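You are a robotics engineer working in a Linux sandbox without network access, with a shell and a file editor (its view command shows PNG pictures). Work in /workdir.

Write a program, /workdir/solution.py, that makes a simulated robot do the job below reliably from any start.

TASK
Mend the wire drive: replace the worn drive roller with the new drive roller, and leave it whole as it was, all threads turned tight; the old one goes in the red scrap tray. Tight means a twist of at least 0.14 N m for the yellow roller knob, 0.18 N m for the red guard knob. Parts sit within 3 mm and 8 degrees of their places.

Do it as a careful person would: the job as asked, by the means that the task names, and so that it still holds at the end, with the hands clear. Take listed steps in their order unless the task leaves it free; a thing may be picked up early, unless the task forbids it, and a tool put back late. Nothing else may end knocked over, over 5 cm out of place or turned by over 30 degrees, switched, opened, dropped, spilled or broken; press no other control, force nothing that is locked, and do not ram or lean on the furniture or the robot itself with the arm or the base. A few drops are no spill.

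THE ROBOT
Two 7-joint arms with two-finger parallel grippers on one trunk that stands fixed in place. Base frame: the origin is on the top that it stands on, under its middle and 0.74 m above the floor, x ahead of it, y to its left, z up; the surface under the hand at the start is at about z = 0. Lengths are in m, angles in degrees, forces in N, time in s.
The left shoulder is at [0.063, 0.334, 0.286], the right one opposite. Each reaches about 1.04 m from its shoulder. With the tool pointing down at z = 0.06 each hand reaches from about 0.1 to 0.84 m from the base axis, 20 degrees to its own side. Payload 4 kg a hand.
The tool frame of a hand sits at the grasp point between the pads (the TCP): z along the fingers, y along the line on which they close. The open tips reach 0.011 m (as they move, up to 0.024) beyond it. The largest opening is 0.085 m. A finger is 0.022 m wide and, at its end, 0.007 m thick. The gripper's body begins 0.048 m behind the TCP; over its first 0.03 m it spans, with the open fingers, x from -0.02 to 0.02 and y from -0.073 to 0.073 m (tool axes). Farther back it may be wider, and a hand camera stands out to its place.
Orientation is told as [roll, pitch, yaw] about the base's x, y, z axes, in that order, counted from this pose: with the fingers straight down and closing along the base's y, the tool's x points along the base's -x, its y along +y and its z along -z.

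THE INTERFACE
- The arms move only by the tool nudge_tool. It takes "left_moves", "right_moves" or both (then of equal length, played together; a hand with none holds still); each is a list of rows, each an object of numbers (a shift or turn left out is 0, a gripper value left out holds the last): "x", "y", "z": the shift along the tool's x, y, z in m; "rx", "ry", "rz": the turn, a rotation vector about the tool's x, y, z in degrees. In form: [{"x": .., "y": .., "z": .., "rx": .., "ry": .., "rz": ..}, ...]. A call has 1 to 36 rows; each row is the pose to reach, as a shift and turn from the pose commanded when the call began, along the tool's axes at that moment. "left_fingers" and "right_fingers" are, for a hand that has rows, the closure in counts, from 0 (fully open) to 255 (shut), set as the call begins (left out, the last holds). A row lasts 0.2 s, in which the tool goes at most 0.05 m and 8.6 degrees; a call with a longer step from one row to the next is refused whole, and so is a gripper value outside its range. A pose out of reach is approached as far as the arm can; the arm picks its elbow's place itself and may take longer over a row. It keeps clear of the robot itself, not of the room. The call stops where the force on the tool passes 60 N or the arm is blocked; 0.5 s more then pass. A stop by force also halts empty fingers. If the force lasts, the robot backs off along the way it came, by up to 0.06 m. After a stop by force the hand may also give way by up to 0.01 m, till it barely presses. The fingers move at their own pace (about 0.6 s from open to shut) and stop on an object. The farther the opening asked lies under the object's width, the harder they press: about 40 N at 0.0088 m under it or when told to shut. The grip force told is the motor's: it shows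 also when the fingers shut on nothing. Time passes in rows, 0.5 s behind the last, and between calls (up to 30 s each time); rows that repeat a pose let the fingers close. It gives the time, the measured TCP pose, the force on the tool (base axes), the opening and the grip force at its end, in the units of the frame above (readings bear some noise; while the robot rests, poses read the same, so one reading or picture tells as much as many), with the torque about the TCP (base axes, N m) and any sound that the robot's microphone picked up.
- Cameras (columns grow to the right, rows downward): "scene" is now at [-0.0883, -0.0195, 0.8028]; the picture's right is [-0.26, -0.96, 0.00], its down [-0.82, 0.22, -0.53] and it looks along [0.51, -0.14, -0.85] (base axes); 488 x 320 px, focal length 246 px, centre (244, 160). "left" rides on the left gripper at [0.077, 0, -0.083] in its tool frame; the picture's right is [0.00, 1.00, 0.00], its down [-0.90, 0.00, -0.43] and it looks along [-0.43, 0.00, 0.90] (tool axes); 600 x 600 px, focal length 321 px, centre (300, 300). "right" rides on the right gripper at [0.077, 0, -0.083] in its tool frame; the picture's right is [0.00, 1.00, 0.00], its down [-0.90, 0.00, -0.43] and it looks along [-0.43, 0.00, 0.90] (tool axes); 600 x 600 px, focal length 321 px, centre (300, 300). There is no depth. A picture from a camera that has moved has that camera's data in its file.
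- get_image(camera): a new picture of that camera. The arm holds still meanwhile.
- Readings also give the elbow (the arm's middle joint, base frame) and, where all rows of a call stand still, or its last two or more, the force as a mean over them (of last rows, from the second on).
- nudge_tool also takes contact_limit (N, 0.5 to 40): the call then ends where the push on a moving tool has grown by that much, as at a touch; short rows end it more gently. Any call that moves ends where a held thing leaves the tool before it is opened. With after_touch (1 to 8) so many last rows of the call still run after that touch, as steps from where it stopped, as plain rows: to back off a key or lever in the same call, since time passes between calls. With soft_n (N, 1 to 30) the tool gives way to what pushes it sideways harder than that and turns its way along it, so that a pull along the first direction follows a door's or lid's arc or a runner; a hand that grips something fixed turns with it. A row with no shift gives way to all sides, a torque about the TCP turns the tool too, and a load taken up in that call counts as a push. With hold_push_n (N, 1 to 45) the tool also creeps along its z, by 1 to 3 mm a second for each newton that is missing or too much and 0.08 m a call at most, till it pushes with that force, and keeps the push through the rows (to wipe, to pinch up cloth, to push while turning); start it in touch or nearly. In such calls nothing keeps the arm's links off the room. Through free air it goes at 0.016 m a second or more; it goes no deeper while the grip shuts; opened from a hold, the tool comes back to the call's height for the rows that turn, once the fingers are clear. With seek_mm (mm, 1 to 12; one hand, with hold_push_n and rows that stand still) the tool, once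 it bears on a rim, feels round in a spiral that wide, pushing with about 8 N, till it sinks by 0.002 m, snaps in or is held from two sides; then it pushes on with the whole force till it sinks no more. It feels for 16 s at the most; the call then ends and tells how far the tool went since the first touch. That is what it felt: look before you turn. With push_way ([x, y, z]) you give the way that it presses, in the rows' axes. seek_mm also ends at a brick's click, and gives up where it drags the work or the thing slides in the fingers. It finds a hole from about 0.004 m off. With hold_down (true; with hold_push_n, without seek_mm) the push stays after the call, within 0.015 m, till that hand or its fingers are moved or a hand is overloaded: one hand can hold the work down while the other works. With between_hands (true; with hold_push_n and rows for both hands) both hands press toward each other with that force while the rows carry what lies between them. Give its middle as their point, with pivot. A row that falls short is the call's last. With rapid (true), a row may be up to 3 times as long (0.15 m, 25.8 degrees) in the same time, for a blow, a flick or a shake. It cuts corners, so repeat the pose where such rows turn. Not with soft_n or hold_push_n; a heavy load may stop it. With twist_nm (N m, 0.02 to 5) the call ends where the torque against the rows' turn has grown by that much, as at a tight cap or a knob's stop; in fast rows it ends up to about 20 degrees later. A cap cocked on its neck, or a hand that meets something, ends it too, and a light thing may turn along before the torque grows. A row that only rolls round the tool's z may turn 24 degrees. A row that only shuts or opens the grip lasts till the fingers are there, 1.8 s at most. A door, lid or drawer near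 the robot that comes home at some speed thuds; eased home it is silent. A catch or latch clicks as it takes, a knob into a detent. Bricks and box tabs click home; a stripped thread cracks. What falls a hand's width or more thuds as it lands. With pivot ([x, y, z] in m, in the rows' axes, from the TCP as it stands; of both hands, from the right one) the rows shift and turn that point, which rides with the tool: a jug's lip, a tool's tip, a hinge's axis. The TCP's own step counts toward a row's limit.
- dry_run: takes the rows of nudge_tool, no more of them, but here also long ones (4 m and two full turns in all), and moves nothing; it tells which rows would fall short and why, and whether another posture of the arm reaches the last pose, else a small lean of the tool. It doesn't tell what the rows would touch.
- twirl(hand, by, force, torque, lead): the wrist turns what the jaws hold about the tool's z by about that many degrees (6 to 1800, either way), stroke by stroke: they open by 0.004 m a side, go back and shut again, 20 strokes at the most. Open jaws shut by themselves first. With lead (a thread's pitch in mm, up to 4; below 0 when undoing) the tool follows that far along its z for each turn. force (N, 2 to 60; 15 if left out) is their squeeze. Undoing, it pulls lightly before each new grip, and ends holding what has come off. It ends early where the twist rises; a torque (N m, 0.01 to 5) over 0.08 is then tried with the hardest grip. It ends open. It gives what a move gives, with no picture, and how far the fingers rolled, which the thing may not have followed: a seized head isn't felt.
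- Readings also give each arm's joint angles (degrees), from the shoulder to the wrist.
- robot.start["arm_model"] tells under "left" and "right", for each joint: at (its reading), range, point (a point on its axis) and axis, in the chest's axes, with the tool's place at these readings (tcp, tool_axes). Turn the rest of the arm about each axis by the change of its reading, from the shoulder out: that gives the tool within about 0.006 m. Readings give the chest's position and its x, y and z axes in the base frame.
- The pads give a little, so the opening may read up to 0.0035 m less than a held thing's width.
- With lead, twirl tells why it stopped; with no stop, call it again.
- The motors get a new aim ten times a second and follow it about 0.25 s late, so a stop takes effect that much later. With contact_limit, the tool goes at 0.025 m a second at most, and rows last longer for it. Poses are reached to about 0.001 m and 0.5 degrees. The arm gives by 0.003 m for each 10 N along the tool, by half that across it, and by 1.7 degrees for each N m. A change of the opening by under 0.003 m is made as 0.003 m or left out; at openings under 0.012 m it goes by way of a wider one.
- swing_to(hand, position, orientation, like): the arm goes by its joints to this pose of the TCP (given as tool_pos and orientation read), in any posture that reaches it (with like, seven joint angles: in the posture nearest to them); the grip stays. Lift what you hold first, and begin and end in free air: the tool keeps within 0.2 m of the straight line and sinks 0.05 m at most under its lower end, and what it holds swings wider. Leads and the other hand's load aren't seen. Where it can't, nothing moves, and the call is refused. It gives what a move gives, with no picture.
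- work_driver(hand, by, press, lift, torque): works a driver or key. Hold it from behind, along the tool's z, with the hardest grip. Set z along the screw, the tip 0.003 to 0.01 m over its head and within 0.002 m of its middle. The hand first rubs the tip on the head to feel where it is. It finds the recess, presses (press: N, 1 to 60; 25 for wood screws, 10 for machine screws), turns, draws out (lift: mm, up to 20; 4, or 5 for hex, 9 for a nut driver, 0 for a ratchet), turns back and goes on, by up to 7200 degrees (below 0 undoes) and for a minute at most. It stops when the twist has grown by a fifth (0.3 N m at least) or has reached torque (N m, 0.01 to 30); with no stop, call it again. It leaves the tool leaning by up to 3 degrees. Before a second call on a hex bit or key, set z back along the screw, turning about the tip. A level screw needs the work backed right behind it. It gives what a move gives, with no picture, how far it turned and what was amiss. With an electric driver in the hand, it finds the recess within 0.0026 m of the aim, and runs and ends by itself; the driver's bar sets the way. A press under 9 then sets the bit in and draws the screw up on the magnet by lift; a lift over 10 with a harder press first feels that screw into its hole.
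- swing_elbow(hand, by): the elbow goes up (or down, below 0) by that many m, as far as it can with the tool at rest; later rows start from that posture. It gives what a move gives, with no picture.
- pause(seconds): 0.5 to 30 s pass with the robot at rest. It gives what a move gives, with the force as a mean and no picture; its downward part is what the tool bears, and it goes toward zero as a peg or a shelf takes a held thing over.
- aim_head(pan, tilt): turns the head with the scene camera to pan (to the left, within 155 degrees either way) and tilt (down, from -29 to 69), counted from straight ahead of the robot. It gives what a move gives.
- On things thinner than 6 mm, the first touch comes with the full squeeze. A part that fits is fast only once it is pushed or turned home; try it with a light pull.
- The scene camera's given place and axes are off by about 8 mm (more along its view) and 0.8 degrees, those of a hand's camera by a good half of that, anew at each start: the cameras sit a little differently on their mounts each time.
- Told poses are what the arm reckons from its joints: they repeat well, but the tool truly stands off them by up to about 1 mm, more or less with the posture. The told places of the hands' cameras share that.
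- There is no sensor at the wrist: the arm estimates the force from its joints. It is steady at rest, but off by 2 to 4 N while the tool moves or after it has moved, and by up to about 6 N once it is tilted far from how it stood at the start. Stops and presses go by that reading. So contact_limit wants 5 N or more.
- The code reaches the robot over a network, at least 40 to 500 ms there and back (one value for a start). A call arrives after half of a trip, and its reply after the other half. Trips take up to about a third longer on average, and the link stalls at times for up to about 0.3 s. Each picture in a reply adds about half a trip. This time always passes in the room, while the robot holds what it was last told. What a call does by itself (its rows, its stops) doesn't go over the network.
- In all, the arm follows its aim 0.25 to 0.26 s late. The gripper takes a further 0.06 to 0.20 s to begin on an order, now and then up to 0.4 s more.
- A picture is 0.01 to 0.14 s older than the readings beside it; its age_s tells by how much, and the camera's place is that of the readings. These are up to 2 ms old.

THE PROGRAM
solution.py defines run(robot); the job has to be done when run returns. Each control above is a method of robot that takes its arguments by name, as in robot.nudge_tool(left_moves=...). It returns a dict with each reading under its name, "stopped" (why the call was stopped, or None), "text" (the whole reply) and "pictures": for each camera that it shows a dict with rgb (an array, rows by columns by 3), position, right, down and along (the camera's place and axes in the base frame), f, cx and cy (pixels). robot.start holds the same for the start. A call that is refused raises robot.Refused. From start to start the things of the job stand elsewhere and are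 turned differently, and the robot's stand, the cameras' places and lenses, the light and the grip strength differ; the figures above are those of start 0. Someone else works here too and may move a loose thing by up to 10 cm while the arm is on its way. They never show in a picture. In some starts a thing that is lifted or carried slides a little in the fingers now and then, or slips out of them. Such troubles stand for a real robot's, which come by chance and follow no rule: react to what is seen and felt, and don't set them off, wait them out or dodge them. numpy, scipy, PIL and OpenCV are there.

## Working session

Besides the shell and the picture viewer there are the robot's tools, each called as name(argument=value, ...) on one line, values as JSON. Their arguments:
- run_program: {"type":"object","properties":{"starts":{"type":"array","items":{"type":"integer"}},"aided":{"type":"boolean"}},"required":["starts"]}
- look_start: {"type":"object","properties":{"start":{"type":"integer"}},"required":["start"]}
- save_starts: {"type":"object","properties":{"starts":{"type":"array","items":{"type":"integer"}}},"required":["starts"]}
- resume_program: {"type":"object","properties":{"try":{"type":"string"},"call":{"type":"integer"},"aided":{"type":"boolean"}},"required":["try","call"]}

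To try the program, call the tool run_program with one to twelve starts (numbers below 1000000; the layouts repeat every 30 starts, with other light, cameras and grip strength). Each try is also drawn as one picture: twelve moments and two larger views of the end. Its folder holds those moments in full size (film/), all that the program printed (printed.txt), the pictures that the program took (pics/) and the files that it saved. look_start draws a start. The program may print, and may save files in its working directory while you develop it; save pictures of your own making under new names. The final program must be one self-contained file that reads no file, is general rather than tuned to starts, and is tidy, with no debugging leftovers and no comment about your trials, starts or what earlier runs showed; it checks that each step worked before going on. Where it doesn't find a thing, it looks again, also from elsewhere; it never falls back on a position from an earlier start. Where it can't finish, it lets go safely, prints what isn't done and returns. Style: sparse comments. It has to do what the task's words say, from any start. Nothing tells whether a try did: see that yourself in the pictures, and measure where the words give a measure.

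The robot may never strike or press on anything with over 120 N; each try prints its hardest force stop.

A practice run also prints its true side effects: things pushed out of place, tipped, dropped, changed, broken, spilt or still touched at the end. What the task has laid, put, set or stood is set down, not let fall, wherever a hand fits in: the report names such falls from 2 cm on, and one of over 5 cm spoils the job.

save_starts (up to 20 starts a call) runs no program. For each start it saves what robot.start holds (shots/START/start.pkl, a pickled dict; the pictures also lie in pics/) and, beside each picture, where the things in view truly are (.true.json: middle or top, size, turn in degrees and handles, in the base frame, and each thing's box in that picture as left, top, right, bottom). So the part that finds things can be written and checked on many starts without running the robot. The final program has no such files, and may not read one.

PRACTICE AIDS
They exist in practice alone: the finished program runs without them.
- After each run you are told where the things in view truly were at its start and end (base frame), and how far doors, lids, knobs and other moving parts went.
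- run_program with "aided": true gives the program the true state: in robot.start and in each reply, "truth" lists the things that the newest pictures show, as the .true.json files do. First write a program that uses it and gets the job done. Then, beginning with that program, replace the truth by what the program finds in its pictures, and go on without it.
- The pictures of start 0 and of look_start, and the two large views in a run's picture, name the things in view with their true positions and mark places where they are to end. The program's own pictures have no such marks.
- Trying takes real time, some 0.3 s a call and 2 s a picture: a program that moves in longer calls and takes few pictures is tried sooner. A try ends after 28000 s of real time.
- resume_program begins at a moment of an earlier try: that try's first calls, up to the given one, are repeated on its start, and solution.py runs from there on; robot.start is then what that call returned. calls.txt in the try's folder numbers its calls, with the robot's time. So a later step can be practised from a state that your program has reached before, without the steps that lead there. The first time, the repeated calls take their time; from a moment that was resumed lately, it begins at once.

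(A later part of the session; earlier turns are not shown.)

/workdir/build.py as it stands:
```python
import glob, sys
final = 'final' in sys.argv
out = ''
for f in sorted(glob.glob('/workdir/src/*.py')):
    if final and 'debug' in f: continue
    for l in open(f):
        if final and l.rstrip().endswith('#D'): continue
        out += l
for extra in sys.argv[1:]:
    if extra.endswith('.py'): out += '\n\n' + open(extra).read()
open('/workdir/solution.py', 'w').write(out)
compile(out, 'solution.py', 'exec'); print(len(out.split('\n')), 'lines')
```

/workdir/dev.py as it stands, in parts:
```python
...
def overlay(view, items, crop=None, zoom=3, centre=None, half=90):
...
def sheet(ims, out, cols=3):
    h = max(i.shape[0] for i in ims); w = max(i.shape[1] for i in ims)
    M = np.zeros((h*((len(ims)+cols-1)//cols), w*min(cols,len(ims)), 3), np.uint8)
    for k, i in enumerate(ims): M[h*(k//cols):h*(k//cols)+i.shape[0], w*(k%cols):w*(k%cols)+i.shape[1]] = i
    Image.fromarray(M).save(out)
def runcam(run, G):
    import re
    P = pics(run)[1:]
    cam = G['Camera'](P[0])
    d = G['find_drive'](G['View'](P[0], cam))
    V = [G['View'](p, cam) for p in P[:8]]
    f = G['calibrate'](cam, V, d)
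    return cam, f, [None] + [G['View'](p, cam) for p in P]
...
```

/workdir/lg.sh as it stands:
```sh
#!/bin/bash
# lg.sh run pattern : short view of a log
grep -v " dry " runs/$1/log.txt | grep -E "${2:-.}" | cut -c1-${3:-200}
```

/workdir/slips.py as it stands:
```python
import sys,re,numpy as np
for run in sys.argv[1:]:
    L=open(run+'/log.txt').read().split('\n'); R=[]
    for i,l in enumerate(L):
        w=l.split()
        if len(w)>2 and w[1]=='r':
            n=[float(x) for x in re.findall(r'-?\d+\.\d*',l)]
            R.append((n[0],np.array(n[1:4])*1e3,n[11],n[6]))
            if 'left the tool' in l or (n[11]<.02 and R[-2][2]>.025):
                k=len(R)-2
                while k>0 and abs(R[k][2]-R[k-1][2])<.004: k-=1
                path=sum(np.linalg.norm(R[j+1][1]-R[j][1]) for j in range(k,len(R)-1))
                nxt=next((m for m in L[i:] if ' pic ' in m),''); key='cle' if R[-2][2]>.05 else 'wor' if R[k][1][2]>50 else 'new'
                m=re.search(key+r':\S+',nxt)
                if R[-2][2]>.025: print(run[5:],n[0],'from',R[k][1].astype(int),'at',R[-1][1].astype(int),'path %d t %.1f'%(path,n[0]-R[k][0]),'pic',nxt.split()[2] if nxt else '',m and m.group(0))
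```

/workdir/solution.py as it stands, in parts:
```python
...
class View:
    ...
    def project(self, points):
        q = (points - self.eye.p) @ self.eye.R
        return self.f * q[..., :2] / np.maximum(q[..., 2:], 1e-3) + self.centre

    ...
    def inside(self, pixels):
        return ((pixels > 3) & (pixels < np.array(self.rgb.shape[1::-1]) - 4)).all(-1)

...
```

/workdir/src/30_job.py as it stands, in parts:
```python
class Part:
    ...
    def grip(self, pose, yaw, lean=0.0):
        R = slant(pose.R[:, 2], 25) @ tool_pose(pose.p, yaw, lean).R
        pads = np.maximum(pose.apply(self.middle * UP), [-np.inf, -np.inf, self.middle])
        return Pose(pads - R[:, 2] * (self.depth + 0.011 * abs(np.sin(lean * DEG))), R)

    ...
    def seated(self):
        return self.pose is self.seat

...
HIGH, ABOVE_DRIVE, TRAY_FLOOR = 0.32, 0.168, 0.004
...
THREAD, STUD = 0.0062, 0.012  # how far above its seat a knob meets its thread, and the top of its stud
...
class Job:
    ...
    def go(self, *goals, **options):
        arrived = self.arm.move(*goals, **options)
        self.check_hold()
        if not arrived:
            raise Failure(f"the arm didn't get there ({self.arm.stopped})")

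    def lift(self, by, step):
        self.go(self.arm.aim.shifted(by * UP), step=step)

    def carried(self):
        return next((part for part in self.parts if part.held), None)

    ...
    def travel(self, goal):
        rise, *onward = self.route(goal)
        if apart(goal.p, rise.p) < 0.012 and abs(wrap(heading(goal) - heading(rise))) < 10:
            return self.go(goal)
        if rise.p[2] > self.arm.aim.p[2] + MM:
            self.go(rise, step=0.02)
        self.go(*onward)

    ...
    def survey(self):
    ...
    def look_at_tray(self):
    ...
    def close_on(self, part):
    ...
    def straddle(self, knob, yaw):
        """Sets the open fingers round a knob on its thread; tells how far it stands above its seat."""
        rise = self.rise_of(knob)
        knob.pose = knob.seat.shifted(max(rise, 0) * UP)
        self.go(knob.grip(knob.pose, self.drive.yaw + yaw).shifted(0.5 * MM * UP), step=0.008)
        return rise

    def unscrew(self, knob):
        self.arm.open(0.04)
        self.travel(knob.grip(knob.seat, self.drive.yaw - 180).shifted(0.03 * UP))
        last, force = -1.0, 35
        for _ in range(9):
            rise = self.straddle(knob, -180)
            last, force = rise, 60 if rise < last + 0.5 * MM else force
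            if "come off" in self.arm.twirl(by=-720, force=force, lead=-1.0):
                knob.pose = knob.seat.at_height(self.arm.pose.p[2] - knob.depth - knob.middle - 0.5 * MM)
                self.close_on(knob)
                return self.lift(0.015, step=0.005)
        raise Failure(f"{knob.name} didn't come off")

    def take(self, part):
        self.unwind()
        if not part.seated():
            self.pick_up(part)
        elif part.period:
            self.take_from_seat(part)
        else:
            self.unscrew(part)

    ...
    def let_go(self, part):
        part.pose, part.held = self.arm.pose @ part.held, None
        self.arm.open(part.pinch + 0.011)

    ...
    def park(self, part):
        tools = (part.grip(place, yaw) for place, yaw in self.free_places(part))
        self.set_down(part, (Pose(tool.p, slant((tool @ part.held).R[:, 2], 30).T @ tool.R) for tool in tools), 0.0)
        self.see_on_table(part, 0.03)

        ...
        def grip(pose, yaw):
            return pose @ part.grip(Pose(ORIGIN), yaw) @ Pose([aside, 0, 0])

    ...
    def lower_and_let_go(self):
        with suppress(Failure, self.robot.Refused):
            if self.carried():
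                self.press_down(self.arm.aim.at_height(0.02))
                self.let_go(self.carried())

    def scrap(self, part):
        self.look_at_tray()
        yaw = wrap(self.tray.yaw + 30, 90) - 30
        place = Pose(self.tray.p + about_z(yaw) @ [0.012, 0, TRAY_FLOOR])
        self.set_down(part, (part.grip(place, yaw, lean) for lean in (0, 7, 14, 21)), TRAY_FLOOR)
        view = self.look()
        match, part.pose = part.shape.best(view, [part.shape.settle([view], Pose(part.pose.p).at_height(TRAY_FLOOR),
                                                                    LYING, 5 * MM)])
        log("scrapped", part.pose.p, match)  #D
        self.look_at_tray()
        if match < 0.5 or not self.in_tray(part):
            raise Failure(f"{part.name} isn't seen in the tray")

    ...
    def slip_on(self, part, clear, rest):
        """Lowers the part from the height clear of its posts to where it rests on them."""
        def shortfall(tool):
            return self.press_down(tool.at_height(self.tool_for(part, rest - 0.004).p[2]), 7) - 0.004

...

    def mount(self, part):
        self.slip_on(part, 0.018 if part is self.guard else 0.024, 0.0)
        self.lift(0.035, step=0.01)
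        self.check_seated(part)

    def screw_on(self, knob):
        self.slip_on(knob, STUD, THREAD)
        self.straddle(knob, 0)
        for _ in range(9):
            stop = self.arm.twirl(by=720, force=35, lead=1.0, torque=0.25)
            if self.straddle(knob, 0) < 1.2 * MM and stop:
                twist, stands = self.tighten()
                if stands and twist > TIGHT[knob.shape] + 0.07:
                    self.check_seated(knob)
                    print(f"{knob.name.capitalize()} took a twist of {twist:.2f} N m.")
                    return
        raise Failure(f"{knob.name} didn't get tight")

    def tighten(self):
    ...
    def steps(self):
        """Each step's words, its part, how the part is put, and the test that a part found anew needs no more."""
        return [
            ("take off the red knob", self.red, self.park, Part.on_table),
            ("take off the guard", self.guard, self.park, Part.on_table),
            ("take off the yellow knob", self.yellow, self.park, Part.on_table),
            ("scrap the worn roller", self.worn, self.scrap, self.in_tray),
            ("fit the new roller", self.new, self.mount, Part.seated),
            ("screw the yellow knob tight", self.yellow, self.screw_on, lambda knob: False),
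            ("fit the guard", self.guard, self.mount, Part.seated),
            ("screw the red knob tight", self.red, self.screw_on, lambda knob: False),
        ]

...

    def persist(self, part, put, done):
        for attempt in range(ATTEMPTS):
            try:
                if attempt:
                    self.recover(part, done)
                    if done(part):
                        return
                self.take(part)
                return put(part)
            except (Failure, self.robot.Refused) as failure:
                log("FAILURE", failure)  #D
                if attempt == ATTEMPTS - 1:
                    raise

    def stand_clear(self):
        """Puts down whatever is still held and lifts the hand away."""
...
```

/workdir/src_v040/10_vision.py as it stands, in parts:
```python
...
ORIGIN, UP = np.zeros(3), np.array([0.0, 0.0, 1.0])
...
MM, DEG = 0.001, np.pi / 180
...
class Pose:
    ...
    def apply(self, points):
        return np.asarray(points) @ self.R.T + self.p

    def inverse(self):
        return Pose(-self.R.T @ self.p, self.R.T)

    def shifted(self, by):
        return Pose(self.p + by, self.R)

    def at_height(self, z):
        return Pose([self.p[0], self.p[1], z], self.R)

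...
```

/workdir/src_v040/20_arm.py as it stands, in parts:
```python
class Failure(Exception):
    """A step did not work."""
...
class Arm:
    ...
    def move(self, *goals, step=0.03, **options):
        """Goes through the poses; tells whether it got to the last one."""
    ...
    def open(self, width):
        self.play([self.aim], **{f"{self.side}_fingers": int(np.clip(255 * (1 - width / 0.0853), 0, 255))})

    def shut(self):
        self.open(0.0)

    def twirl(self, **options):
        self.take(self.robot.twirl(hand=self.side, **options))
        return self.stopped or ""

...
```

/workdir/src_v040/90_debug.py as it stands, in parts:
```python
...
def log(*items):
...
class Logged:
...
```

```bash
cd /workdir && ./lg.sh 040_start208 "." 330 | awk '$1>=1353 && $1<=1720' | grep -E "rolled|rise|FAIL|hold|slip_on|sought" | sed -E 's/F \[.*\] Tz/Tz/; s/J \([^)]*\)//' | cut -c1-170 | head -14; echo; cat runs/040_*/log.txt runs/034_*/log.txt | grep "rolled: -" | sed -E 's/.*(strokes: [0-9]+)/\1/; s/strokes: [0-9]+//; s/at about.*//' | sort | uniq -c; ls runs/040_start208; grep -n "twirl" runs/040_start208/calls.txt | sed -n 9,12p | cut -c1-150;  awk '$2>700 && $2<713' runs/040_start208/calls.txt | cut -c1-100 | head -5; head -3 runs/040_start208/calls.txt | cut -c1-120
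```

```text
 1353.4     r [0.3249, -0.1156, 0.1268] [-0.1, 0.0, -1.7] Tz -0.09 w 0.0396  fingers rolled: -720.0 | strokes: 6
 1353.4 rise the yellow knob [-0.14  0.01  6.41] 0.000 0.898
 1428.0     r [0.3249, -0.1155, 0.1272] [0.0, -0.6, -2.0] Tz -0.11 w 0.0396  fingers rolled: -720.0 | strokes: 6
 1428.0 rise the yellow knob [-0.1  -0.04  6.42] 0.000 0.895
 1502.3     r [0.3257, -0.1155, 0.1282] [0.4, -0.1, -0.2] Tz -0.01 w 0.0391  fingers rolled: -720.0 | strokes: 6
 1502.3 rise the yellow knob [-0.13 -0.26  6.25] 0.000 0.889
 1521.0     r [0.3253, -0.1157, 0.1267] [-0.1, 0.1, 90.1] Tz -0.09 w 0.0259  fingers rolled: -270.0 | strokes: 2 | stopped: it has come off its thread and is still held
 1522.0 hold the yellow knob [-1.06 -0.28 27.6 ] 269.975 0.806
 1529.1 hold the yellow knob [-0.57 -0.2  27.6 ] -90.025 0.851
 1531.2 hold the yellow knob [-0.55 -0.19 27.6 ] -90.025 0.870
 1535.1 slip_on the yellow knob -0.700
 1536.3 rise the yellow knob [-0.13 -0.21  6.4 ] 0.000 0.879
 1588.0     r [0.3258, -0.1154, 0.1214] [-0.4, 0.1, 179.9] Tz 0.05 w 0.0391  fingers rolled: 720.0 | strokes: 5
 1588.0 rise the yellow knob [-0.17  0.28  3.5 ] -0.000 0.884

    129 
     44  | stopped: it has come off its thread and is still held
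      7  | stopped: it turns too hard, or the strokes slip, 
calls.txt
film
film.png
log.txt
pics
printed.txt
solution.py
189:189 780.0 s twirl
192:192 824.7 s twirl
195:195 870.3 s twirl
199:199 943.8 s twirl
170 704.3 s nudge_tool
171 705.7 s nudge_tool
172 707.3 s nudge_tool
173 707.6 s get_image
174 709.0 s nudge_tool
1 1.5 s nudge_tool
2 7.8 s nudge_tool
3 8.9 s nudge_tool
```

```bash
cd /workdir && cat > x_pull.py <<'EOF'
def run(robot):
    robot = Logged(robot); job = Job(robot); job.survey()
    red, yellow, guard, worn, new = job.parts
    job.persist(red, job.park, Part.on_table)
    for k in range(4):
        job.take(red)
        job.slip_on(red, STUD, THREAD)
        job.straddle(red, -180)
        if k % 2:
            log("T twirl", job.arm.twirl(by=-720, force=35, lead=-1.0))
            job.straddle(red, -180)
        job.arm.shut()
        z = job.arm.pose.p[2]
        ok = job.arm.move(job.arm.aim.shifted(0.012 * UP), step=0.002, contact_limit=8)
        log("T pull", ok, (job.arm.pose.p[2] - z) * 1e3, job.arm["width"], job.arm["ft_force"])
        if not ok:
            job.arm.open(0.04)
            job.straddle(red, 0)
            log("T in", job.arm.twirl(by=360, force=35, lead=1.0))
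            red.pose = red.seat
            job.unscrew(red)
            log("T off")
        else:
            red.pose = red.seat.at_height(job.arm.pose.p[2] - red.depth - red.middle - 0.5 * MM)
            job.close_on(red); job.lift(0.01, 0.005)
        job.park(red)
    job.stand_clear()
EOF
python build.py x_pull.py
```

```text
1339 lines
```

run_program(starts=[208])

```text
start 208: the program ran to its end; ended at 793 s after 233 calls; force stops 0; side effects: none; picture: runs/041_start208/film.png
truly, at the start (base frame, m): new drive roller middle [0.317, 0.056, 0.006], turned 15.0 degrees; clear roller guard middle [0.325, -0.115, 0.108], turned -90.0 degrees; yellow roller knob middle [0.325, -0.115, 0.097], turned -90.0 degrees; red guard knob middle [0.325, -0.06, 0.122], turned -90.0 degrees; worn drive roller middle [0.325, -0.115, 0.082], turned -90.0 degrees; red scrap tray top [0.3, -0.34, 0.004], turned -90.0 degrees; drive leaflet middle [0.513, -0.084, 0.133], turned -82.0 degrees; red scrap tray middle [0.3, -0.34, 0.015], turned -90.0 degrees; mains rocker middle [0.395, 0.205, 0.017], turned -110.0 degrees
truly, at the end (base frame, m): new drive roller middle [0.317, 0.056, 0.006], turned 15.0 degrees; clear roller guard middle [0.325, -0.115, 0.108], turned -90.0 degrees; yellow roller knob middle [0.325, -0.115, 0.097], turned -90.0 degrees; red guard knob middle [0.213, -0.037, 0.009], turned 116.0 degrees; worn drive roller middle [0.325, -0.115, 0.082], turned -90.0 degrees; red scrap tray top [0.3, -0.34, 0.004], turned -90.0 degrees; drive leaflet middle [0.513, -0.084, 0.133], turned -82.0 degrees; red cable socket middle [0.24, 0.205, 0.017], turned -90.0 degrees; panel leaflet middle [0.579, 0.465, 0.133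], turned -90.0 degrees; blue pointer knob middle [0.317, 0.205, 0.011], turned -130.0 degrees; mains rocker middle [0.395, 0.205, 0.017], turned -110.0 degrees; panel fuse middle [0.28, 0.28, 0.023], turned 180.0 degrees; red scrap tray middle [0.3, -0.34, 0.015], turned -90.0 degrees; yellow lamp lens middle [0.37, 0.28, 0.019], turned -90.0 degrees; green lamp lens middle [0.325, 0.28, 0.019], turned -90.0 degrees
```

```bash
cd /workdir && ./lg.sh 041_start208 " T |rise|sought|slip_on" 130 | awk '$1>290'
```

```text
  336.6 slip_on the red knob -0.300
  337.9 rise the red knob [ 0.1  -0.14  5.65] 0.000 0.897
  348.4 T pull True 12.400 0.027 (0.000 0.600 -1.400)
  394.0 slip_on the red knob -0.401
  395.2 rise the red knob [0.07 0.1  5.81] -0.000 0.916
  444.7 T twirl it turns too hard, or the strokes slip, at about 0.55 N m
  444.7 rise the red knob [0.13 0.16 5.82] 0.000 0.913
  452.8 T pull False 0.200 0.027 (-0.100 0.300 -0.500)
  454.0 rise the red knob [-0.15  0.22  5.45] -0.000 0.911
  484.0 T in 
  486.3 rise the red knob [0.15 0.27 4.35] -0.000 0.936
  519.3 T off
  564.4 slip_on the red knob -0.100
  565.8 rise the red knob [ 0.11 -0.13  5.6 ] 0.000 0.907
  575.6 T pull False 0.300 0.027 (-1.100 0.100 -0.700)
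  576.8 rise the red knob [-0.13  0.35  5.31] -0.000 0.927
  606.5 T in 
  608.9 rise the red knob [0.1  0.39 4.7 ] -0.000 0.940
  642.1 T off
  687.2 slip_on the red knob 0.003
  688.6 rise the red knob [ 0.05 -0.07  5.59] -0.000 0.890
  762.7 T twirl 
  762.7 rise the red knob [ 0.05 -0.29  5.84] 0.000 0.917
  773.2 T pull True 11.900 0.027 (0.100 0.400 -0.800)
```

```bash
cd /workdir && python - <<'EOF'
s=open('src/30_job.py').read()
def rep(a,b,n=1):
    global s
    assert s.count(a)==n,(s.count(a),a)
    s=s.replace(a,b)
a=s.index("    def unscrew(self, knob):"); b=s.index("    def take(self, part):")
s=s[:a]+'''    def hover_over(self, knob, yaw):
        self.arm.open(0.04)
        self.travel(knob.grip(knob.seat, self.drive.yaw + yaw).shifted(0.03 * UP))

    def unscrew(self, knob):
        self.hover_over(knob, -180)
        last, force = -1.0, 35
        for _ in range(10):
            rise = self.straddle(knob, -180)
            if rise < last + 0.5 * MM:
                force = 60
                if rise > THREAD - 1.5 * MM:  # it binds at the end of its thread: ease it back in first
                    self.arm.twirl(by=360, force=35, lead=1.0, torque=0.25)
                    rise = self.straddle(knob, -180)
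            last = rise
            if "come off" in self.arm.twirl(by=-720, force=force, lead=-1.0):
                knob.pose = knob.seat.at_height(self.arm.pose.p[2] - knob.depth - knob.middle - 0.5 * MM)
                self.close_on(knob)
                return self.lift(0.015, step=0.005)
        raise Failure(f"{knob.name} didn't come off")

'''+s[b:]
rep('''    def scrap(self, part):
        self.look_at_tray()
''','''    def take_off(self, part):
        self.take(part)
        self.park(part)

    def scrap(self, part):
        self.take(part)
        self.look_at_tray()
''')
rep('''                self.check_hold()
                short = shortfall(self.arm.pose)
''','''                self.arm.play([self.arm.aim.shifted(0.004 * UP)] * 2)
                self.check_hold()
                short = shortfall(self.arm.pose)
''')
rep('''    def mount(self, part):
''','''    def mount(self, part):
        self.take(part)
''')
rep('''        self.slip_on(knob, STUD, THREAD)
        self.straddle(knob, 0)
''','''        if knob.seated():
            self.hover_over(knob, 0)
        else:
            self.take(knob)
            self.slip_on(knob, STUD, THREAD)
        self.straddle(knob, 0)
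''')
rep('''        raise Failure(f"{knob.name} didn't get tight")
''','''        self.unscrew(knob)
        raise Failure(f"{knob.name} didn't get tight")
''')
rep('''"""Each step's words, its part, how the part is put, and the test that a part found anew needs no more."""''','''"""Each step's words, its part, its work, and the test that a part found anew needs no more of it."""''')
rep("self.park, Part.on_table)","self.take_off, Part.on_table)",3)
rep("def persist(self, part, put, done):","def persist(self, part, work, done):")
rep('''                self.take(part)
                return put(part)
''','''                return work(part)
''')
open('src/30_job.py','w').write(s)
EOF
cat > x_spill.py <<'EOF'
_log = log
def log(*items):
    if items[0] in ("FAILURE", "located"):
        items = (items[0].lower() + ":",) + items[1:]
    _log(*items)

def run(robot):
    robot = Logged(robot); job = Job(robot); job.survey()
    rng = np.random.default_rng(int(abs(job.camera.mount[0]) * 1e7))
    arm, state = job.arm, {"left": None}
    plain = arm.play
    def play(poses, **options):
        part = job.carried()
        if not part or state["left"] is None or options or job.arm is not arm:
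            return plain(poses, **options)
        steps = np.linalg.norm(np.diff([arm.aim.p] + [p.p for p in poses], axis=0), axis=1).cumsum()
        if steps[-1] < state["left"]:
            state["left"] -= steps[-1]
            return plain(poses)
        k = max(int(np.searchsorted(steps, state["left"])) - 1, 0); state["left"] = None
        if k: plain(poses[:k])
        log("T drop", part.name, job.drive.inverse().apply(arm.pose.p) * 1e3)
        plain(poses[k:k + 5], right_fingers=int(255 * (1 - (part.width + 0.006) / 0.0853)))
        plain([arm.aim.shifted(0.012 * UP)] * 2)
        arm.reply = dict(arm.reply, right_width=0.0); arm.stopped = "left the tool"
    arm.play = play
    check = job.check_hold
    def check_hold():
        part = job.carried()
        if part and arm.stopped == "left the tool":
            arm.stopped = None; job.let_go(part)
            raise Failure(f"{part.name} slipped out of the fingers")
        check()
    job.check_hold = check_hold
    red, yellow, guard, worn, new = job.parts
    def ferry(part):
        job.take(part); job.travel(Pose(job.drive.apply([0, 0, ABOVE_DRIVE]), arm.aim.R)); job.park(part)
    plan = [s[1:] for s in job.steps()[:5]] + [(p, ferry, Part.on_table) for p in (yellow, guard, red)]
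    out = []
    for part, work, done in plan:
        state["left"] = rng.uniform(0.02, 0.12)
        try:
            job.persist(part, work, done); out.append("ok")
        except Failure as f:
            out.append(str(f)); log("T gave up", f); state["left"] = None
            if part.seated(): break
            job.lower_and_let_go()
            if part in (guard, worn) and part.pose.p[2] > .05: break
    print(out)
    job.stand_clear()
ATTEMPTS = 5
EOF
python build.py x_spill.py
```

```text
1382 lines
```

```bash
cd /workdir && python - <<'EOF'
s=open('src/30_job.py').read()
a='''                    self.arm.twirl(by=360, force=35, lead=1.0, torque=0.25)
'''
assert s.count(a)==1
s=s.replace(a,"                    self.straddle(knob, 0)\n"+a)
open('src/30_job.py','w').write(s)
EOF
python build.py x_spill.py
```

```text
1383 lines
```

run_program(starts=[0,1,2,5,6,9,13,18], aided=true)

```text
start 0: the program ran to its end; ended at 366 s after 109 calls; force stops 0; side effects: none; picture: runs/042_start0/film.png
truly, at the start (base frame, m): new drive roller middle [0.244, -0.007, 0.006], turned 36.0 degrees; clear roller guard middle [0.325, -0.115, 0.108], turned -90.0 degrees; yellow roller knob middle [0.325, -0.115, 0.097], turned -90.0 degrees; red guard knob middle [0.325, -0.06, 0.122], turned -90.0 degrees; worn drive roller middle [0.325, -0.115, 0.082], turned -90.0 degrees; red scrap tray top [0.3, -0.34, 0.004], turned -90.0 degrees; drive leaflet middle [0.517, -0.076, 0.133], turned -96.0 degrees; red scrap tray middle [0.3, -0.34, 0.015], turned -90.0 degrees; mains rocker middle [0.395, 0.205, 0.017], turned -110.0 degrees
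truly, at the end (base frame, m): new drive roller middle [0.244, -0.007, 0.006], turned 36.0 degrees; clear roller guard middle [0.325, -0.115, 0.108], turned -90.0 degrees; yellow roller knob middle [0.325, -0.115, 0.097], turned -90.0 degrees; red guard knob middle [0.363, 0.191, 0.009], turned 132.0 degrees; worn drive roller middle [0.325, -0.115, 0.082], turned -90.0 degrees; red scrap tray top [0.3, -0.34, 0.004], turned -90.0 degrees; mains rocker middle [0.395, 0.205, 0.017], turned -109.0 degrees; blue pointer knob middle [0.317, 0.205, 0.011], turned -130.0 degrees; yellow lamp lens middle [0.37, 0.28, 0.019], turned -90.0 degrees; green lamp lens middle [0.325, 0.28, 0.019], turned -90.0 degrees; panel fuse middle [0.28, 0.28, 0.023], turned 180.0 degrees; red cable socket middle [0.24, 0.205, 0.017], turned -90.0 degrees; drive leaflet middle [0.517, -0.076, 0.133], turned -96.0 degrees; panel leaflet middle [0.579, 0.465, 0.133], turned -90.0 degrees
["the arm didn't get there (None)", "the arm didn't get there (None)"]

start 1: the program ran to its end; ended at 1496 s after 1113 calls; force stops 0; side effects: wd roller knob on the floor; wd worn was dropped, not set down; picture: runs/042_start1/film.png
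truly, at the start (base frame, m): new drive roller middle [0.358, 0.024, 0.006], turned -10.0 degrees; clear roller guard middle [0.375, -0.165, 0.108], turned -90.0 degrees; yellow roller knob middle [0.375, -0.165, 0.097], turned -90.0 degrees; red guard knob middle [0.375, -0.11, 0.122], turned -90.0 degrees; worn drive roller middle [0.375, -0.165, 0.082], turned -90.0 degrees; red scrap tray top [0.35, -0.39, 0.004], turned -90.0 degrees; drive leaflet middle [0.582, -0.155, 0.133], turned -88.0 degrees; red scrap tray middle [0.35, -0.39, 0.015], turned -90.0 degrees; mains rocker middle [0.445, 0.155, 0.017], turned -110.0 degrees; blue pointer knob middle [0.367, 0.155, 0.011], turned -130.0 degrees; yellow lamp lens middle [0.42, 0.23, 0.019], turned -90.0 degrees; green lamp lens middle [0.375, 0.23, 0.019], turned -90.0 degrees; red cable socket middle [0.29, 0.155, 0.017], turned -90.0 degrees
truly, at the end (base frame, m): 
['ok', 'ok', "the yellow knob wasn't found", "the arm didn't get there (None)", 'ok', "the yellow knob wasn't found", 'ok', 'ok']

start 2: the program ran to its end; ended at 1251 s after 458 calls; force stops 0; side effects: none; picture: runs/042_start2/film.png
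truly, at the start (base frame, m): new drive roller middle [0.259, -0.123, 0.006], turned -98.0 degrees; clear roller guard middle [0.375, -0.165, 0.108], turned -90.0 degrees; yellow roller knob middle [0.375, -0.165, 0.097], turned -90.0 degrees; red guard knob middle [0.375, -0.11, 0.122], turned -90.0 degrees; worn drive roller middle [0.375, -0.165, 0.082], turned -90.0 degrees; red scrap tray top [0.35, -0.39, 0.004], turned -90.0 degrees; drive leaflet middle [0.599, -0.161, 0.133], turned -88.0 degrees; mains rocker middle [0.445, 0.155, 0.017], turned -110.0 degrees; red scrap tray middle [0.35, -0.39, 0.015], turned -90.0 degrees; blue pointer knob middle [0.367, 0.155, 0.011], turned -130.0 degrees; red cable socket middle [0.29, 0.155, 0.017], turned -90.0 degrees; yellow lamp lens middle [0.42, 0.23, 0.019], turned -90.0 degrees; green lamp lens middle [0.375, 0.23, 0.019], turned -90.0 degrees
truly, at the end (base frame, m): new drive roller middle [0.267, -0.09, 0.02], turned -98.0 degrees; clear roller guard middle [0.326, 0.061, 0.006], turned -2.0 degrees; yellow roller knob middle [0.261, -0.05, 0.009], turned 99.0 degrees; red guard knob middle [0.355, -0.048, 0.009], turned 61.0 degrees; worn drive roller middle [0.361, -0.391, 0.01], turned -97.0 degrees; red scrap tray top [0.351, -0.39, 0.004], turned -90.0 degrees; drive leaflet middle [0.599, -0.161, 0.133], turned -88.0 degrees; red cable socket middle [0.29, 0.155, 0.017], turned -90.0 degrees; blue pointer knob middle [0.367, 0.155, 0.011], turned -130.0 degrees; mains rocker middle [0.445, 0.155, 0.017], turned -110.0 degrees; panel fuse middle [0.33, 0.23, 0.023], turned 180.0 degrees; green lamp lens middle [0.375, 0.23, 0.019], turned -90.0 degrees; yellow lamp lens middle [0.42, 0.23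, 0.019], turned -90.0 degrees; panel leaflet middle [0.629, 0.415, 0.133], turned -90.0 degrees; red scrap tray middle [0.351, -0.39, 0.015], turned -90.0 degrees
['ok', 'ok', 'ok', 'ok', "the new roller wasn't found", 'ok', 'ok', 'ok']

start 5: the program ran to its end; ended at 1151 s after 451 calls; force stops 0; side effects: none; picture: runs/042_start5/film.png
truly, at the start (base frame, m): new drive roller middle [0.198, -0.027, 0.006], turned 173.0 degrees; clear roller guard middle [0.275, -0.115, 0.108], turned -90.0 degrees; yellow roller knob middle [0.275, -0.115, 0.097], turned -90.0 degrees; red guard knob middle [0.275, -0.06, 0.122], turned -90.0 degrees; worn drive roller middle [0.275, -0.115, 0.082], turned -90.0 degrees; red scrap tray top [0.25, -0.34, 0.004], turned -90.0 degrees; drive leaflet middle [0.478, -0.216, 0.133], turned -89.0 degrees; red scrap tray middle [0.25, -0.34, 0.015], turned -90.0 degrees; mains rocker middle [0.345, 0.205, 0.017], turned -110.0 degrees
truly, at the end (base frame, m): new drive roller middle [0.275, -0.115, 0.082], turned -179.0 degrees; clear roller guard middle [0.224, 0.119, 0.006], turned 2.0 degrees; yellow roller knob middle [-0.013, -0.155, 0.009], turned -96.0 degrees; red guard knob middle [0.215, 0.023, 0.009], turned 107.0 degrees; worn drive roller middle [0.261, -0.339, 0.01], turned -97.0 degrees; red scrap tray top [0.251, -0.34, 0.004], turned -90.0 degrees; red cable socket middle [0.19, 0.205, 0.017], turned -90.0 degrees; blue pointer knob middle [0.267, 0.205, 0.011], turned -130.0 degrees; mains rocker middle [0.345, 0.205, 0.017], turned -110.0 degrees; panel leaflet middle [0.529, 0.465, 0.133], turned -90.0 degrees; panel fuse middle [0.23, 0.28, 0.023], turned 180.0 degrees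; green lamp lens middle [0.275, 0.28, 0.019], turned -90.0 degrees; yellow lamp lens middle [0.32, 0.28, 0.019], turned -90.0 degrees; drive leaflet middle [0.478, -0.216, 0.133], turned -89.0 degrees
['ok', 'ok', 'ok', 'ok', 'ok', 'ok', 'ok', 'ok']

start 6: the program ran to its end; ended at 985 s after 313 calls; force stops 0; side effects: wd worn was dropped, not set down; picture: runs/042_start6/film.png
truly, at the start (base frame, m): new drive roller middle [0.111, 0.005, 0.006], turned -56.0 degrees; clear roller guard middle [0.325, -0.165, 0.108], turned -90.0 degrees; yellow roller knob middle [0.325, -0.165, 0.097], turned -90.0 degrees; red guard knob middle [0.325, -0.11, 0.122], turned -90.0 degrees; worn drive roller middle [0.325, -0.165, 0.082], turned -90.0 degrees; red scrap tray top [0.3, -0.39, 0.004], turned -90.0 degrees; drive leaflet middle [0.53, -0.126, 0.133], turned -79.0 degrees; red scrap tray middle [0.3, -0.39, 0.015], turned -90.0 degrees; mains rocker middle [0.395, 0.155, 0.017], turned -110.0 degrees; blue pointer knob middle [0.317, 0.155, 0.011], turned -130.0 degrees
truly, at the end (base frame, m): 
['ok', 'ok', 'ok', "the worn roller wasn't found"]

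start 9: the program ran to its end; ended at 1125 s after 347 calls; force stops 0; side effects: none; picture: runs/042_start9/film.png
truly, at the start (base frame, m): new drive roller middle [0.127, 0.103, 0.006], turned -112.0 degrees; clear roller guard middle [0.325, -0.115, 0.108], turned -90.0 degrees; yellow roller knob middle [0.325, -0.115, 0.097], turned -90.0 degrees; red guard knob middle [0.325, -0.06, 0.122], turned -90.0 degrees; worn drive roller middle [0.325, -0.115, 0.082], turned -90.0 degrees; red scrap tray top [0.3, -0.34, 0.004], turned -90.0 degrees; drive leaflet middle [0.509, -0.077, 0.133], turned -90.0 degrees; red scrap tray middle [0.3, -0.34, 0.015], turned -90.0 degrees; mains rocker middle [0.395, 0.205, 0.017], turned -110.0 degrees; blue pointer knob middle [0.317, 0.205, 0.011], turned -130.0 degrees; yellow lamp lens middle [0.37, 0.28, 0.019], turned -90.0 degrees
truly, at the end (base frame, m): new drive roller middle [0.127, 0.103, 0.006], turned -112.0 degrees; clear roller guard middle [0.198, -0.109, 0.006], turned 88.0 degrees; yellow roller knob middle [0.259, -0.078, 0.009], turned -72.0 degrees; red guard knob middle [0.262, 0.034, 0.009], turned -148.0 degrees; worn drive roller middle [0.331, -0.152, 0.088], turned -70.0 degrees; red scrap tray top [0.3, -0.34, 0.004], turned -90.0 degrees; drive leaflet middle [0.509, -0.077, 0.133], turned -90.0 degrees; red scrap tray middle [0.3, -0.34, 0.015], turned -90.0 degrees; panel leaflet middle [0.579, 0.465, 0.133], turned -90.0 degrees; yellow lamp lens middle [0.37, 0.28, 0.019], turned -90.0 degrees
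['ok', 'ok', 'ok', "the worn roller wasn't found"]

start 13: the program ran to its end; ended at 1667 s after 592 calls; force stops 0; side effects: wd worn on the floor; wd roller knob on the floor; fp rocker was pushed out of place; wd worn was dropped, not set down; picture: runs/042_start13/film.png
truly, at the start (base frame, m): new drive roller middle [0.35, 0.052, 0.006], turned 179.0 degrees; clear roller guard middle [0.325, -0.115, 0.108], turned -90.0 degrees; yellow roller knob middle [0.325, -0.115, 0.097], turned -90.0 degrees; red guard knob middle [0.325, -0.06, 0.122], turned -90.0 degrees; red scrap tray top [0.3, -0.34, 0.004], turned -90.0 degrees; drive leaflet middle [0.56, -0.144, 0.133], turned -90.0 degrees; mains rocker middle [0.395, 0.205, 0.017], turned -110.0 degrees; red scrap tray middle [0.3, -0.34, 0.015], turned -90.0 degrees; blue pointer knob middle [0.317, 0.205, 0.011], turned -130.0 degrees
truly, at the end (base frame, m): new drive roller middle [0.35, 0.052, 0.006], turned 179.0 degrees; clear roller guard middle [0.204, -0.037, 0.006], turned 90.0 degrees; yellow roller knob middle [0.607, -1.187, -0.727], turned 151.0 degrees; red guard knob middle [0.333, 0.246, 0.014], turned 124.0 degrees; red scrap tray top [0.3, -0.34, 0.004], turned -90.0 degrees; drive leaflet middle [0.56, -0.144, 0.133], turned -90.0 degrees; red scrap tray middle [0.3, -0.34, 0.015], turned -90.0 degrees; panel leaflet middle [0.579, 0.465, 0.133], turned -90.0 degrees; mains rocker middle [0.412, 0.217, 0.017], turned -149.0 degrees
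["the red knob wasn't found", 'ok', "the yellow knob wasn't found", "the worn roller wasn't found"]

start 18: the program ran to its end; ended at 1080 s after 427 calls; force stops 0; side effects: none; picture: runs/042_start18/film.png
truly, at the start (base frame, m): new drive roller middle [0.335, 0.121, 0.006], turned 148.0 degrees; clear roller guard middle [0.325, -0.115, 0.108], turned -90.0 degrees; yellow roller knob middle [0.325, -0.115, 0.097], turned -90.0 degrees; red guard knob middle [0.325, -0.06, 0.122], turned -90.0 degrees; worn drive roller middle [0.325, -0.115, 0.082], turned -90.0 degrees; red scrap tray top [0.3, -0.34, 0.004], turned -90.0 degrees; drive leaflet middle [0.531, -0.194, 0.133], turned -82.0 degrees; mains rocker middle [0.395, 0.205, 0.017], turned -110.0 degrees; red scrap tray middle [0.3, -0.34, 0.015], turned -90.0 degrees; yellow lamp lens middle [0.37, 0.28, 0.019], turned -90.0 degrees; blue pointer knob middle [0.317, 0.205, 0.011], turned -130.0 degrees; green lamp lens middle [0.325, 0.28, 0.019], turned -90.0 degrees
truly, at the end (base frame, m): new drive roller middle [0.325, -0.115, 0.082], turned 180.0 degrees; clear roller guard middle [0.186, -0.01, 0.006], turned -132.0 degrees; yellow roller knob middle [0.374, 0.048, 0.009], turned 114.0 degrees; red guard knob middle [0.268, 0.113, 0.009], turned -5.0 degrees; worn drive roller middle [0.313, -0.341, 0.01], turned 104.0 degrees; red scrap tray top [0.3, -0.34, 0.004], turned -90.0 degrees; red cable socket middle [0.24, 0.205, 0.017], turned -90.0 degrees; blue pointer knob middle [0.317, 0.205, 0.011], turned -130.0 degrees; mains rocker middle [0.395, 0.205, 0.017], turned -110.0 degrees; panel fuse middle [0.28, 0.28, 0.023], turned 180.0 degrees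; green lamp lens middle [0.325, 0.28, 0.019], turned -90.0 degrees; yellow lamp lens middle [0.37, 0.28, 0.019], turned -90.0 degrees; panel leaflet middle [0.579, 0.465, 0.133], turned -90.0 degrees; drive leaflet middle [0.531, -0.194, 0.133], turned -82.0 degrees
['ok', 'ok', 'ok', 'ok', 'ok', 'ok', 'ok', 'ok']
```

```bash
cd /workdir; cat > spills.py <<'EOF'
import sys,re
for run in sys.argv[1:]:
    print(run[5:]); cur=None
    for l in open(run+'/log.txt'):
        w=l.split()
        if len(w)<3: continue
        if w[1]=='T' and w[2]=='drop':
            if cur: print(cur)
            n=re.findall(r'-?\d+\.\d*',l.split('[')[1]); cur=' %4d %-6s@(%d,%d,%d)'%(float(w[0]),w[4],*map(float,n[:3]))
        elif cur and w[1]=='located:':
            n=re.findall(r'-?\d+\.\d*',l.split('[')[1]); cur+=' L(%d,%d,%d t%d)'%(*map(float,n[:3]),float(n[4]))
        elif cur and w[1]=='failure:' and 'slipped' not in l: cur+=' F:'+''.join(x[0] for x in w[2:] if x not in('the','knob','roller'))
        elif cur and w[1]=='drag': cur+=' drag'
        elif cur and w[1]=='T' and w[2]=='gave': cur+=' GAVEUP'
    print(cur)
EOF
python spills.py runs/042_*
```

```text
042_start0
  269 red   @(0,65,168) L(362,189,-5 t0) F:adgt( F:adgt( F:adgt( F:adgt( GAVEUP F:adgt( F:adgt( F:adgt( F:adgt( F:adgt( GAVEUP
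042_start1
  273 red   @(-15,60,167) L(353,-102,113 t0) L(263,-62,0 t0)
  354 guard @(0,0,168) L(278,-104,8 t4) F:gisot L(202,84,4 t0) L(202,83,0 t0)
  742 yellow@(11,34,168) F:ywf F:ywf F:ywf F:ywf GAVEUP
  967 worn  @(0,0,168) L(140,-332,0 t0) drag F:wcbpu L(164,-373,0 t0) F:adgt( L(164,-373,0 t0) drag F:adgt( L(164,-373,0 t0) drag F:adgt( GAVEUP
 1151 new   @(-16,188,92) L(353,26,0 t0) F:fmy F:ywf F:ywf F:ywf F:ywf GAVEUP
 1433 guard @(-170,247,53) L(209,83,0 t0)
 1474 red   @(-112,109,94) L(262,-54,0 t0)
042_start13
  292 red   @(-22,75,167) F:rwf F:rwf F:rwf F:rwf GAVEUP
  813 guard @(0,0,167) L(164,-59,4 t0) L(202,-37,0 t0)
 1174 yellow@(0,0,168) F:ywf F:ywf F:ywf F:ywf GAVEUP
 1425 worn  @(0,0,168) F:wwf F:wwf F:wwf F:wwf GAVEUP
042_start18
  270 red   @(-15,111,168) L(308,12,0 t0)
  312 guard @(-24,15,168) L(251,-49,4 t8) F:fmg L(178,0,0 t0)
  599 yellow@(4,14,169) L(294,-74,68 t10) L(371,40,0 t0)
  681 worn  @(0,0,168) L(329,-143,76 t28) L(226,-74,0 t0)
  827 new   @(9,235,92) L(326,110,0 t0)
  892 yellow@(47,153,75) L(280,27,11 t81) L(373,49,0 t0)
  975 guard @(-144,112,72) L(184,-8,0 t0)
 1011 red   @(-16,122,94) L(294,14,13 t86) L(266,115,0 t0)
042_start2
  288 red   @(-17,116,167) L(354,-46,0 t0)
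  332 guard @(0,0,168) L(371,-163,110 t13) L(323,58,0 t0)
  645 yellow@(-38,29,168) L(268,-162,0 t0)
  686 worn  @(0,0,167) L(300,-189,0 t0)
  771 new   @(-116,44,111) F:nwf F:nwf F:nwf F:nwf GAVEUP
 1035 yellow@(-107,3,75) L(309,-157,-5 t0) L(261,-49,0 t0)
 1187 guard @(-49,223,111) L(324,61,0 t0)
 1228 red   @(-19,118,56) L(354,-47,0 t0)
042_start5
  275 red   @(7,119,168) L(282,9,0 t0)
  319 guard @(0,0,168) L(181,25,4 t0) F:fmg L(196,4,4 t0) drag F:gcbpu L(205,52,4 t0) L(226,118,0 t0)
  735 yellow@(0,0,168) L(-11,-153,0 t0)
  803 worn  @(0,0,133) L(276,-114,76 t0)
  877 new   @(-72,70,57) L(207,-45,0 t0)
  942 yellow@(-289,-33,77) L(-12,-154,0 t0)
  976 guard @(-48,232,44) L(224,119,0 t0)
 1027 red   @(8,123,94) L(244,45,-5 t0) L(216,24,0 t0)
042_start6
  280 red   @(-22,142,168) L(299,-9,0 t0)
  326 guard @(0,0,167) L(214,-138,3 t8) L(215,-37,0 t0)
  640 yellow@(0,0,168) L(300,-109,69 t18) L(370,-41,0 t0)
  744 worn  @(0,0,168) F:wwf F:wwf F:wwf F:wwf GAVEUP
042_start9
  281 red   @(-9,88,167) L(315,97,-5 t0) L(262,32,0 t0)
  447 guard @(-24,1,167) L(121,-57,4 t0) L(201,-109,0 t0)
  826 yellow@(7,45,168) L(257,-79,0 t0)
  868 worn  @(0,0,168) L(326,-155,88 t87) F:wcbpu F:wwf F:wwf F:wwf GAVEUP
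```

```bash
cd /workdir && ./lg.sh 042_start0 "." 420 | awk '$1>=290' | grep -B4 -m2 "failure: the arm" | sed -E 's/F \[[^]]*\] Tz [-0-9.]* w [0-9.]*//' | cut -c1-330; echo;  ./lg.sh 042_start1 "." 420 | awk '$1>=990' | grep -B3 -m2 -E "failure: the arm" | sed -E 's/F \[[^]]*\] Tz [-0-9.]* w [0-9.]*//' | cut -c1-330; grep " dry " runs/042_start1/log.txt | awk '$1>990 && $1<1010' | wc -l;  grep " dry " runs/042_start1/log.txt | awk '$1>990' | head -2 | cut -c1-250; cat kin.py | head -40
```

```text
  326.6 hold the red knob [-2.53  0.08 32.  ] -41.973 0.798
  329.0     r [0.3628, 0.1913, 0.0576] [-0.1, 0.2, -14.5]  J (47 57 -28 68 26 61 89) 
  335.0     l [0.3396, 0.3002, 0.4] [-0.1, -0.2, -0.1]  J (35 -6 25 95 3 91 171) 
  336.2     r [0.363, 0.191, 0.1038] [-0.1, 0.2, -14.5]  J (46 54 -29 66 25 66 90) right hand out of reach, approached as far as the arm can: row 3 (row 3: the arm would meet the other arm; short by 0.009 m and 0.0 degrees)
  336.2 failure: the arm didn't get there (None)
  337.0     l [0.3397, 0.3002, 0.4] [0.0, -0.2, -0.1]  J (35 -6 25 95 3 91 171) 
  339.7     r [0.3621, 0.1908, 0.1196] [-0.1, 0.3, -14.5]  J (33 70 -78 64 66 88 70) right hand out of reach, approached as far as the arm can: row 2 (row 2: the arm would meet the other arm; short by 0.016 m and 0.0 degrees)
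  339.7 failure: the arm didn't get there (None)

 1059.5   pic 101 ()
 1059.5 spot the Roller ((0.990 [ 0.1649 -0.3734  0.    ] -18.584))
 1064.5     r [0.173, -0.372, 0.1058] [0.0, -20.4, -153.6]  J (-42 25 -56 145 34 48 -18) right hand out of reach, approached as far as the arm can: row 10 (row 10: joint 4 at its end (1 is at the shoulder); short by 0.014 m and 0.0 degrees)
 1064.5 failure: the arm didn't get there (None)
--
 1087.8     r [0.1664, -0.3747, 0.2093] [0.0, 0.0, -144.8]  J (-1 -23 13 142 6 60 46) 
 1087.8 drag the worn roller [  9.75 -49.04   0.  ] -134.839 30.000
 1105.2     r [0.177, -0.3754, 0.1613] [0.1, -30.2, 172.9]  J (-8 15 7 132 3 63 6) 
 1105.2 failure: the arm didn't get there (None)
140
 1005.3 dry [ 0.1407 -0.3324  0.025 ] -3.685 right hand would fall short: row 2, 3, 4, 5, 6, 7, 8, 9 (row 2: the arm would meet the robot's body; short by 0.01 m and 24.0 degrees; no clear posture reaches the last pose from here)
 1005.3 dry [ 0.1407 -0.3324  0.025 ] -18.685 right hand would fall short: row 2, 3, 4, 5, 6, 7, 8, 9 (row 2: the arm would meet the robot's body; short by 0.01 m and 21.0 degrees; no clear posture reaches the last pose from here)
import numpy as np, pickle
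from scipy.spatial.transform import Rotation as Rot
from lib0 import rmat
class Kin:
    def __init__(s, start, side):
        m = start['arm_model'][side]
        C, c = np.array(start['chest axes']).T, np.array(start['chest position'])
        s.q0 = np.radians(m['at']); s.lim = np.radians(m['range'])
        s.pt = np.array(m['point']) @ C.T + c
        s.ax = np.array(m['axis']) @ C.T; s.ax /= np.linalg.norm(s.ax,axis=1)[:,None]
        s.tcp = C @ m['tcp'] + c; s.Rt = C @ np.array(m['tool_axes']).T
    def fk(s, q):
        R, t = np.eye(3), np.zeros(3); P, A = [], []
        Q = Rot.from_rotvec(s.ax * (q - s.q0)[:, None]).as_matrix()
        for i in range(7):
            P.append(R @ s.pt[i] + t); A.append(R @ s.ax[i])
            t = t + R @ (s.pt[i] - Q[i] @ s.pt[i]); R = R @ Q[i]
        return R @ s.tcp + t, R @ s.Rt, np.array(P), np.array(A)
    def ik(s, p, R, q, fix=2):
        q = np.array(q, float)
        for _ in range(100):
            t, M, P, A = s.fk(q)
            e = np.r_[p - t, 0.3*Rot.from_matrix(R @ M.T).as_rotvec()]
            if np.linalg.norm(e) < 1e-4: return q
            J = np.vstack([np.cross(A, t - P).T, 0.3*A.T]); J[:, fix] = 0
            d = J.T @ np.linalg.solve(J @ J.T + 1e-4 * np.eye(6), e)
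            q = q + d * min(1, 0.4 / np.abs(d).max())
        return None
if __name__=='__main__':
    st = pickle.load(open('shots/0/start.pkl','rb'))
    np.set_printoptions(precision=1,suppress=True)
    for side,seed in (('right',[30,20,0,110,0,50,-100]),('left',[60,20,0,110,0,50,100])):
        K=Kin(st,side)
        for p in [(0.325,-0.115,0.14),(0.275,-0.165,0.10),(0.375,-0.06,0.14),(0.25,-0.34,0.03),(0.28,-0.34,0.03),(0.35,-0.39,0.03),(0.192,-0.15,0.03),(0.111,0.005,0.03),(0.127,0.103,0.03),(0.335,0.121,0.03)]:
            for yaw in (0,90,-90):
                q=K.ik(np.array(p),rmat([0,0,yaw]),np.radians(seed))
                if yaw==0: print(side,p,None if q is None else (np.degrees(q)+180)%360-180,end=' ')
                else: print(yaw,None if q is None else round((np.degrees(q[6])+180)%360-180),end=' ')
            print()
```

```bash
cd /workdir && for r in runs/026_* runs/033_* runs/034_* runs/040_* runs/016_* runs/021_* runs/025_*; do grep -h "slipped out" $r/log.txt 2>/dev/null | awk -v r=${r#runs/} '{print r, $4}'; done | awk '{a[$1]=a[$1]" "$2} END{for(k in a) print k, a[k]}' | sort | tr '\n' ';'; echo; ls -d runs/026_* runs/033_* runs/034_* runs/040_* | wc -l; python slips.py runs/026_* runs/034_* runs/040_* | cut -c1-110; ./lg.sh 042_start6 "pic" 130 | awk '$1>742' | head -3;  ./lg.sh 042_start9 "resting|pick|drag" 130 | awk '$1>868' | head -8
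```

```text
016_start4  new guard;016_start8  guard;021_start10  guard guard guard;021_start4  guard guard the;021_start8  guard guard guard;025_start10  guard guard guard worn worn worn;025_start4  guard guard worn worn worn;025_start8  guard guard worn worn;026_start129  guard;026_start137  guard;033_start125  new;034_start153  yellow guard;034_start156  new new;034_start157  new;040_start207  red;
34
026_start129 312.3 from [ 325 -114  125] at [ 325 -115  151] path 26 t 2.1 pic 20 None
026_start129 313.6 from [ 325 -115  151] at [ 325 -115  151] path 0 t 1.3 pic 20 None
026_start137 916.2 from [239  70  23] at [248  11 168] path 204 t 6.2 pic 56 None
034_start153 530.7 from [ 325 -164  126] at [365   3 167] path 214 t 6.1 pic 26 None
034_start153 880.1 from [216  71  23] at [216  71 134] path 111 t 3.7 pic 58 None
034_start156 649.0 from [110   5  25] at [111   5 107] path 81 t 4.7 pic 38 None
034_start156 693.5 from [109   6  25] at [109   6 168] path 142 t 5.5 pic 45 None
034_start157 654.4 from [ 211 -129   25] at [ 211 -129   54] path 29 t 2.6 pic 41 None
040_start207 286.1 from [ 374 -110  151] at [363 -39 167] path 86 t 7.8 pic 16 None
  757.7   pic 51 ()
  761.5   pic 52 ()
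  765.4   pic 53 ()
  890.6 resting ((0.690 [ 326.19 -155.16   88.45] -53 88) (0.690 [ 326.29 -155.32   88.4 ] -50 88) (0.690 [ 326.29 -155.33   88.41
  899.6 pick the worn roller ([ 339.35 -150.31  105.93] 7.463 25.000 -0.007)
  908.1 pick the worn roller ([ 339.35 -150.31  105.93] 7.463 25.000 -0.007)
  917.0 pick the worn roller ([ 339.35 -150.31  105.93] 7.463 25.000 -0.007)
  925.5 pick the worn roller ([ 339.35 -150.31  105.93] 7.463 25.000 -0.007)
  934.1 pick the worn roller ([ 339.35 -150.31  105.93] 7.463 25.000 -0.007)
  942.8 pick the worn roller ([ 339.35 -150.31  105.93] 7.463 25.000 -0.007)
  946.2 failure: the worn roller couldn't be picked up
```

```bash
cd /workdir && python build.py >/dev/null && cat > t19.py <<'EOF'
import dev, numpy as np, re, pickle
G={}; exec(open('solution.py').read(), G); G['log']=lambda *a:None
def after(run,t):
    return [int(l.split()[2]) for l in open(run+'/log.txt') if len(l.split())>2 and l.split()[1]=='pic' and float(l.split()[0])>t]
if __name__=='__main__':
    ims=[]
    for run,t,p in (('runs/042_start2',771,(.267,-.09,.02)),('runs/042_start13',292,(.333,.246,.014)),('runs/042_start9',868,(.328,-.154,.088))):
        cam,f,V=dev.runcam(run,G); n=after(run,t)
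        ks=[k for k in n[:12] if V[k].inside(V[k].project(np.array(p)))][:4]
        print(ks)
        ims+=[dev.overlay(V[k],[],centre=V[k].project(np.array(p)),half=60,zoom=2) for k in ks]
    dev.sheet(ims,'view/k.png',4)
EOF
python t19.py
```

```text
[55, 56, 57, 58]
[18, 20, 22, 23]
[44, 45, 46, 47]
```

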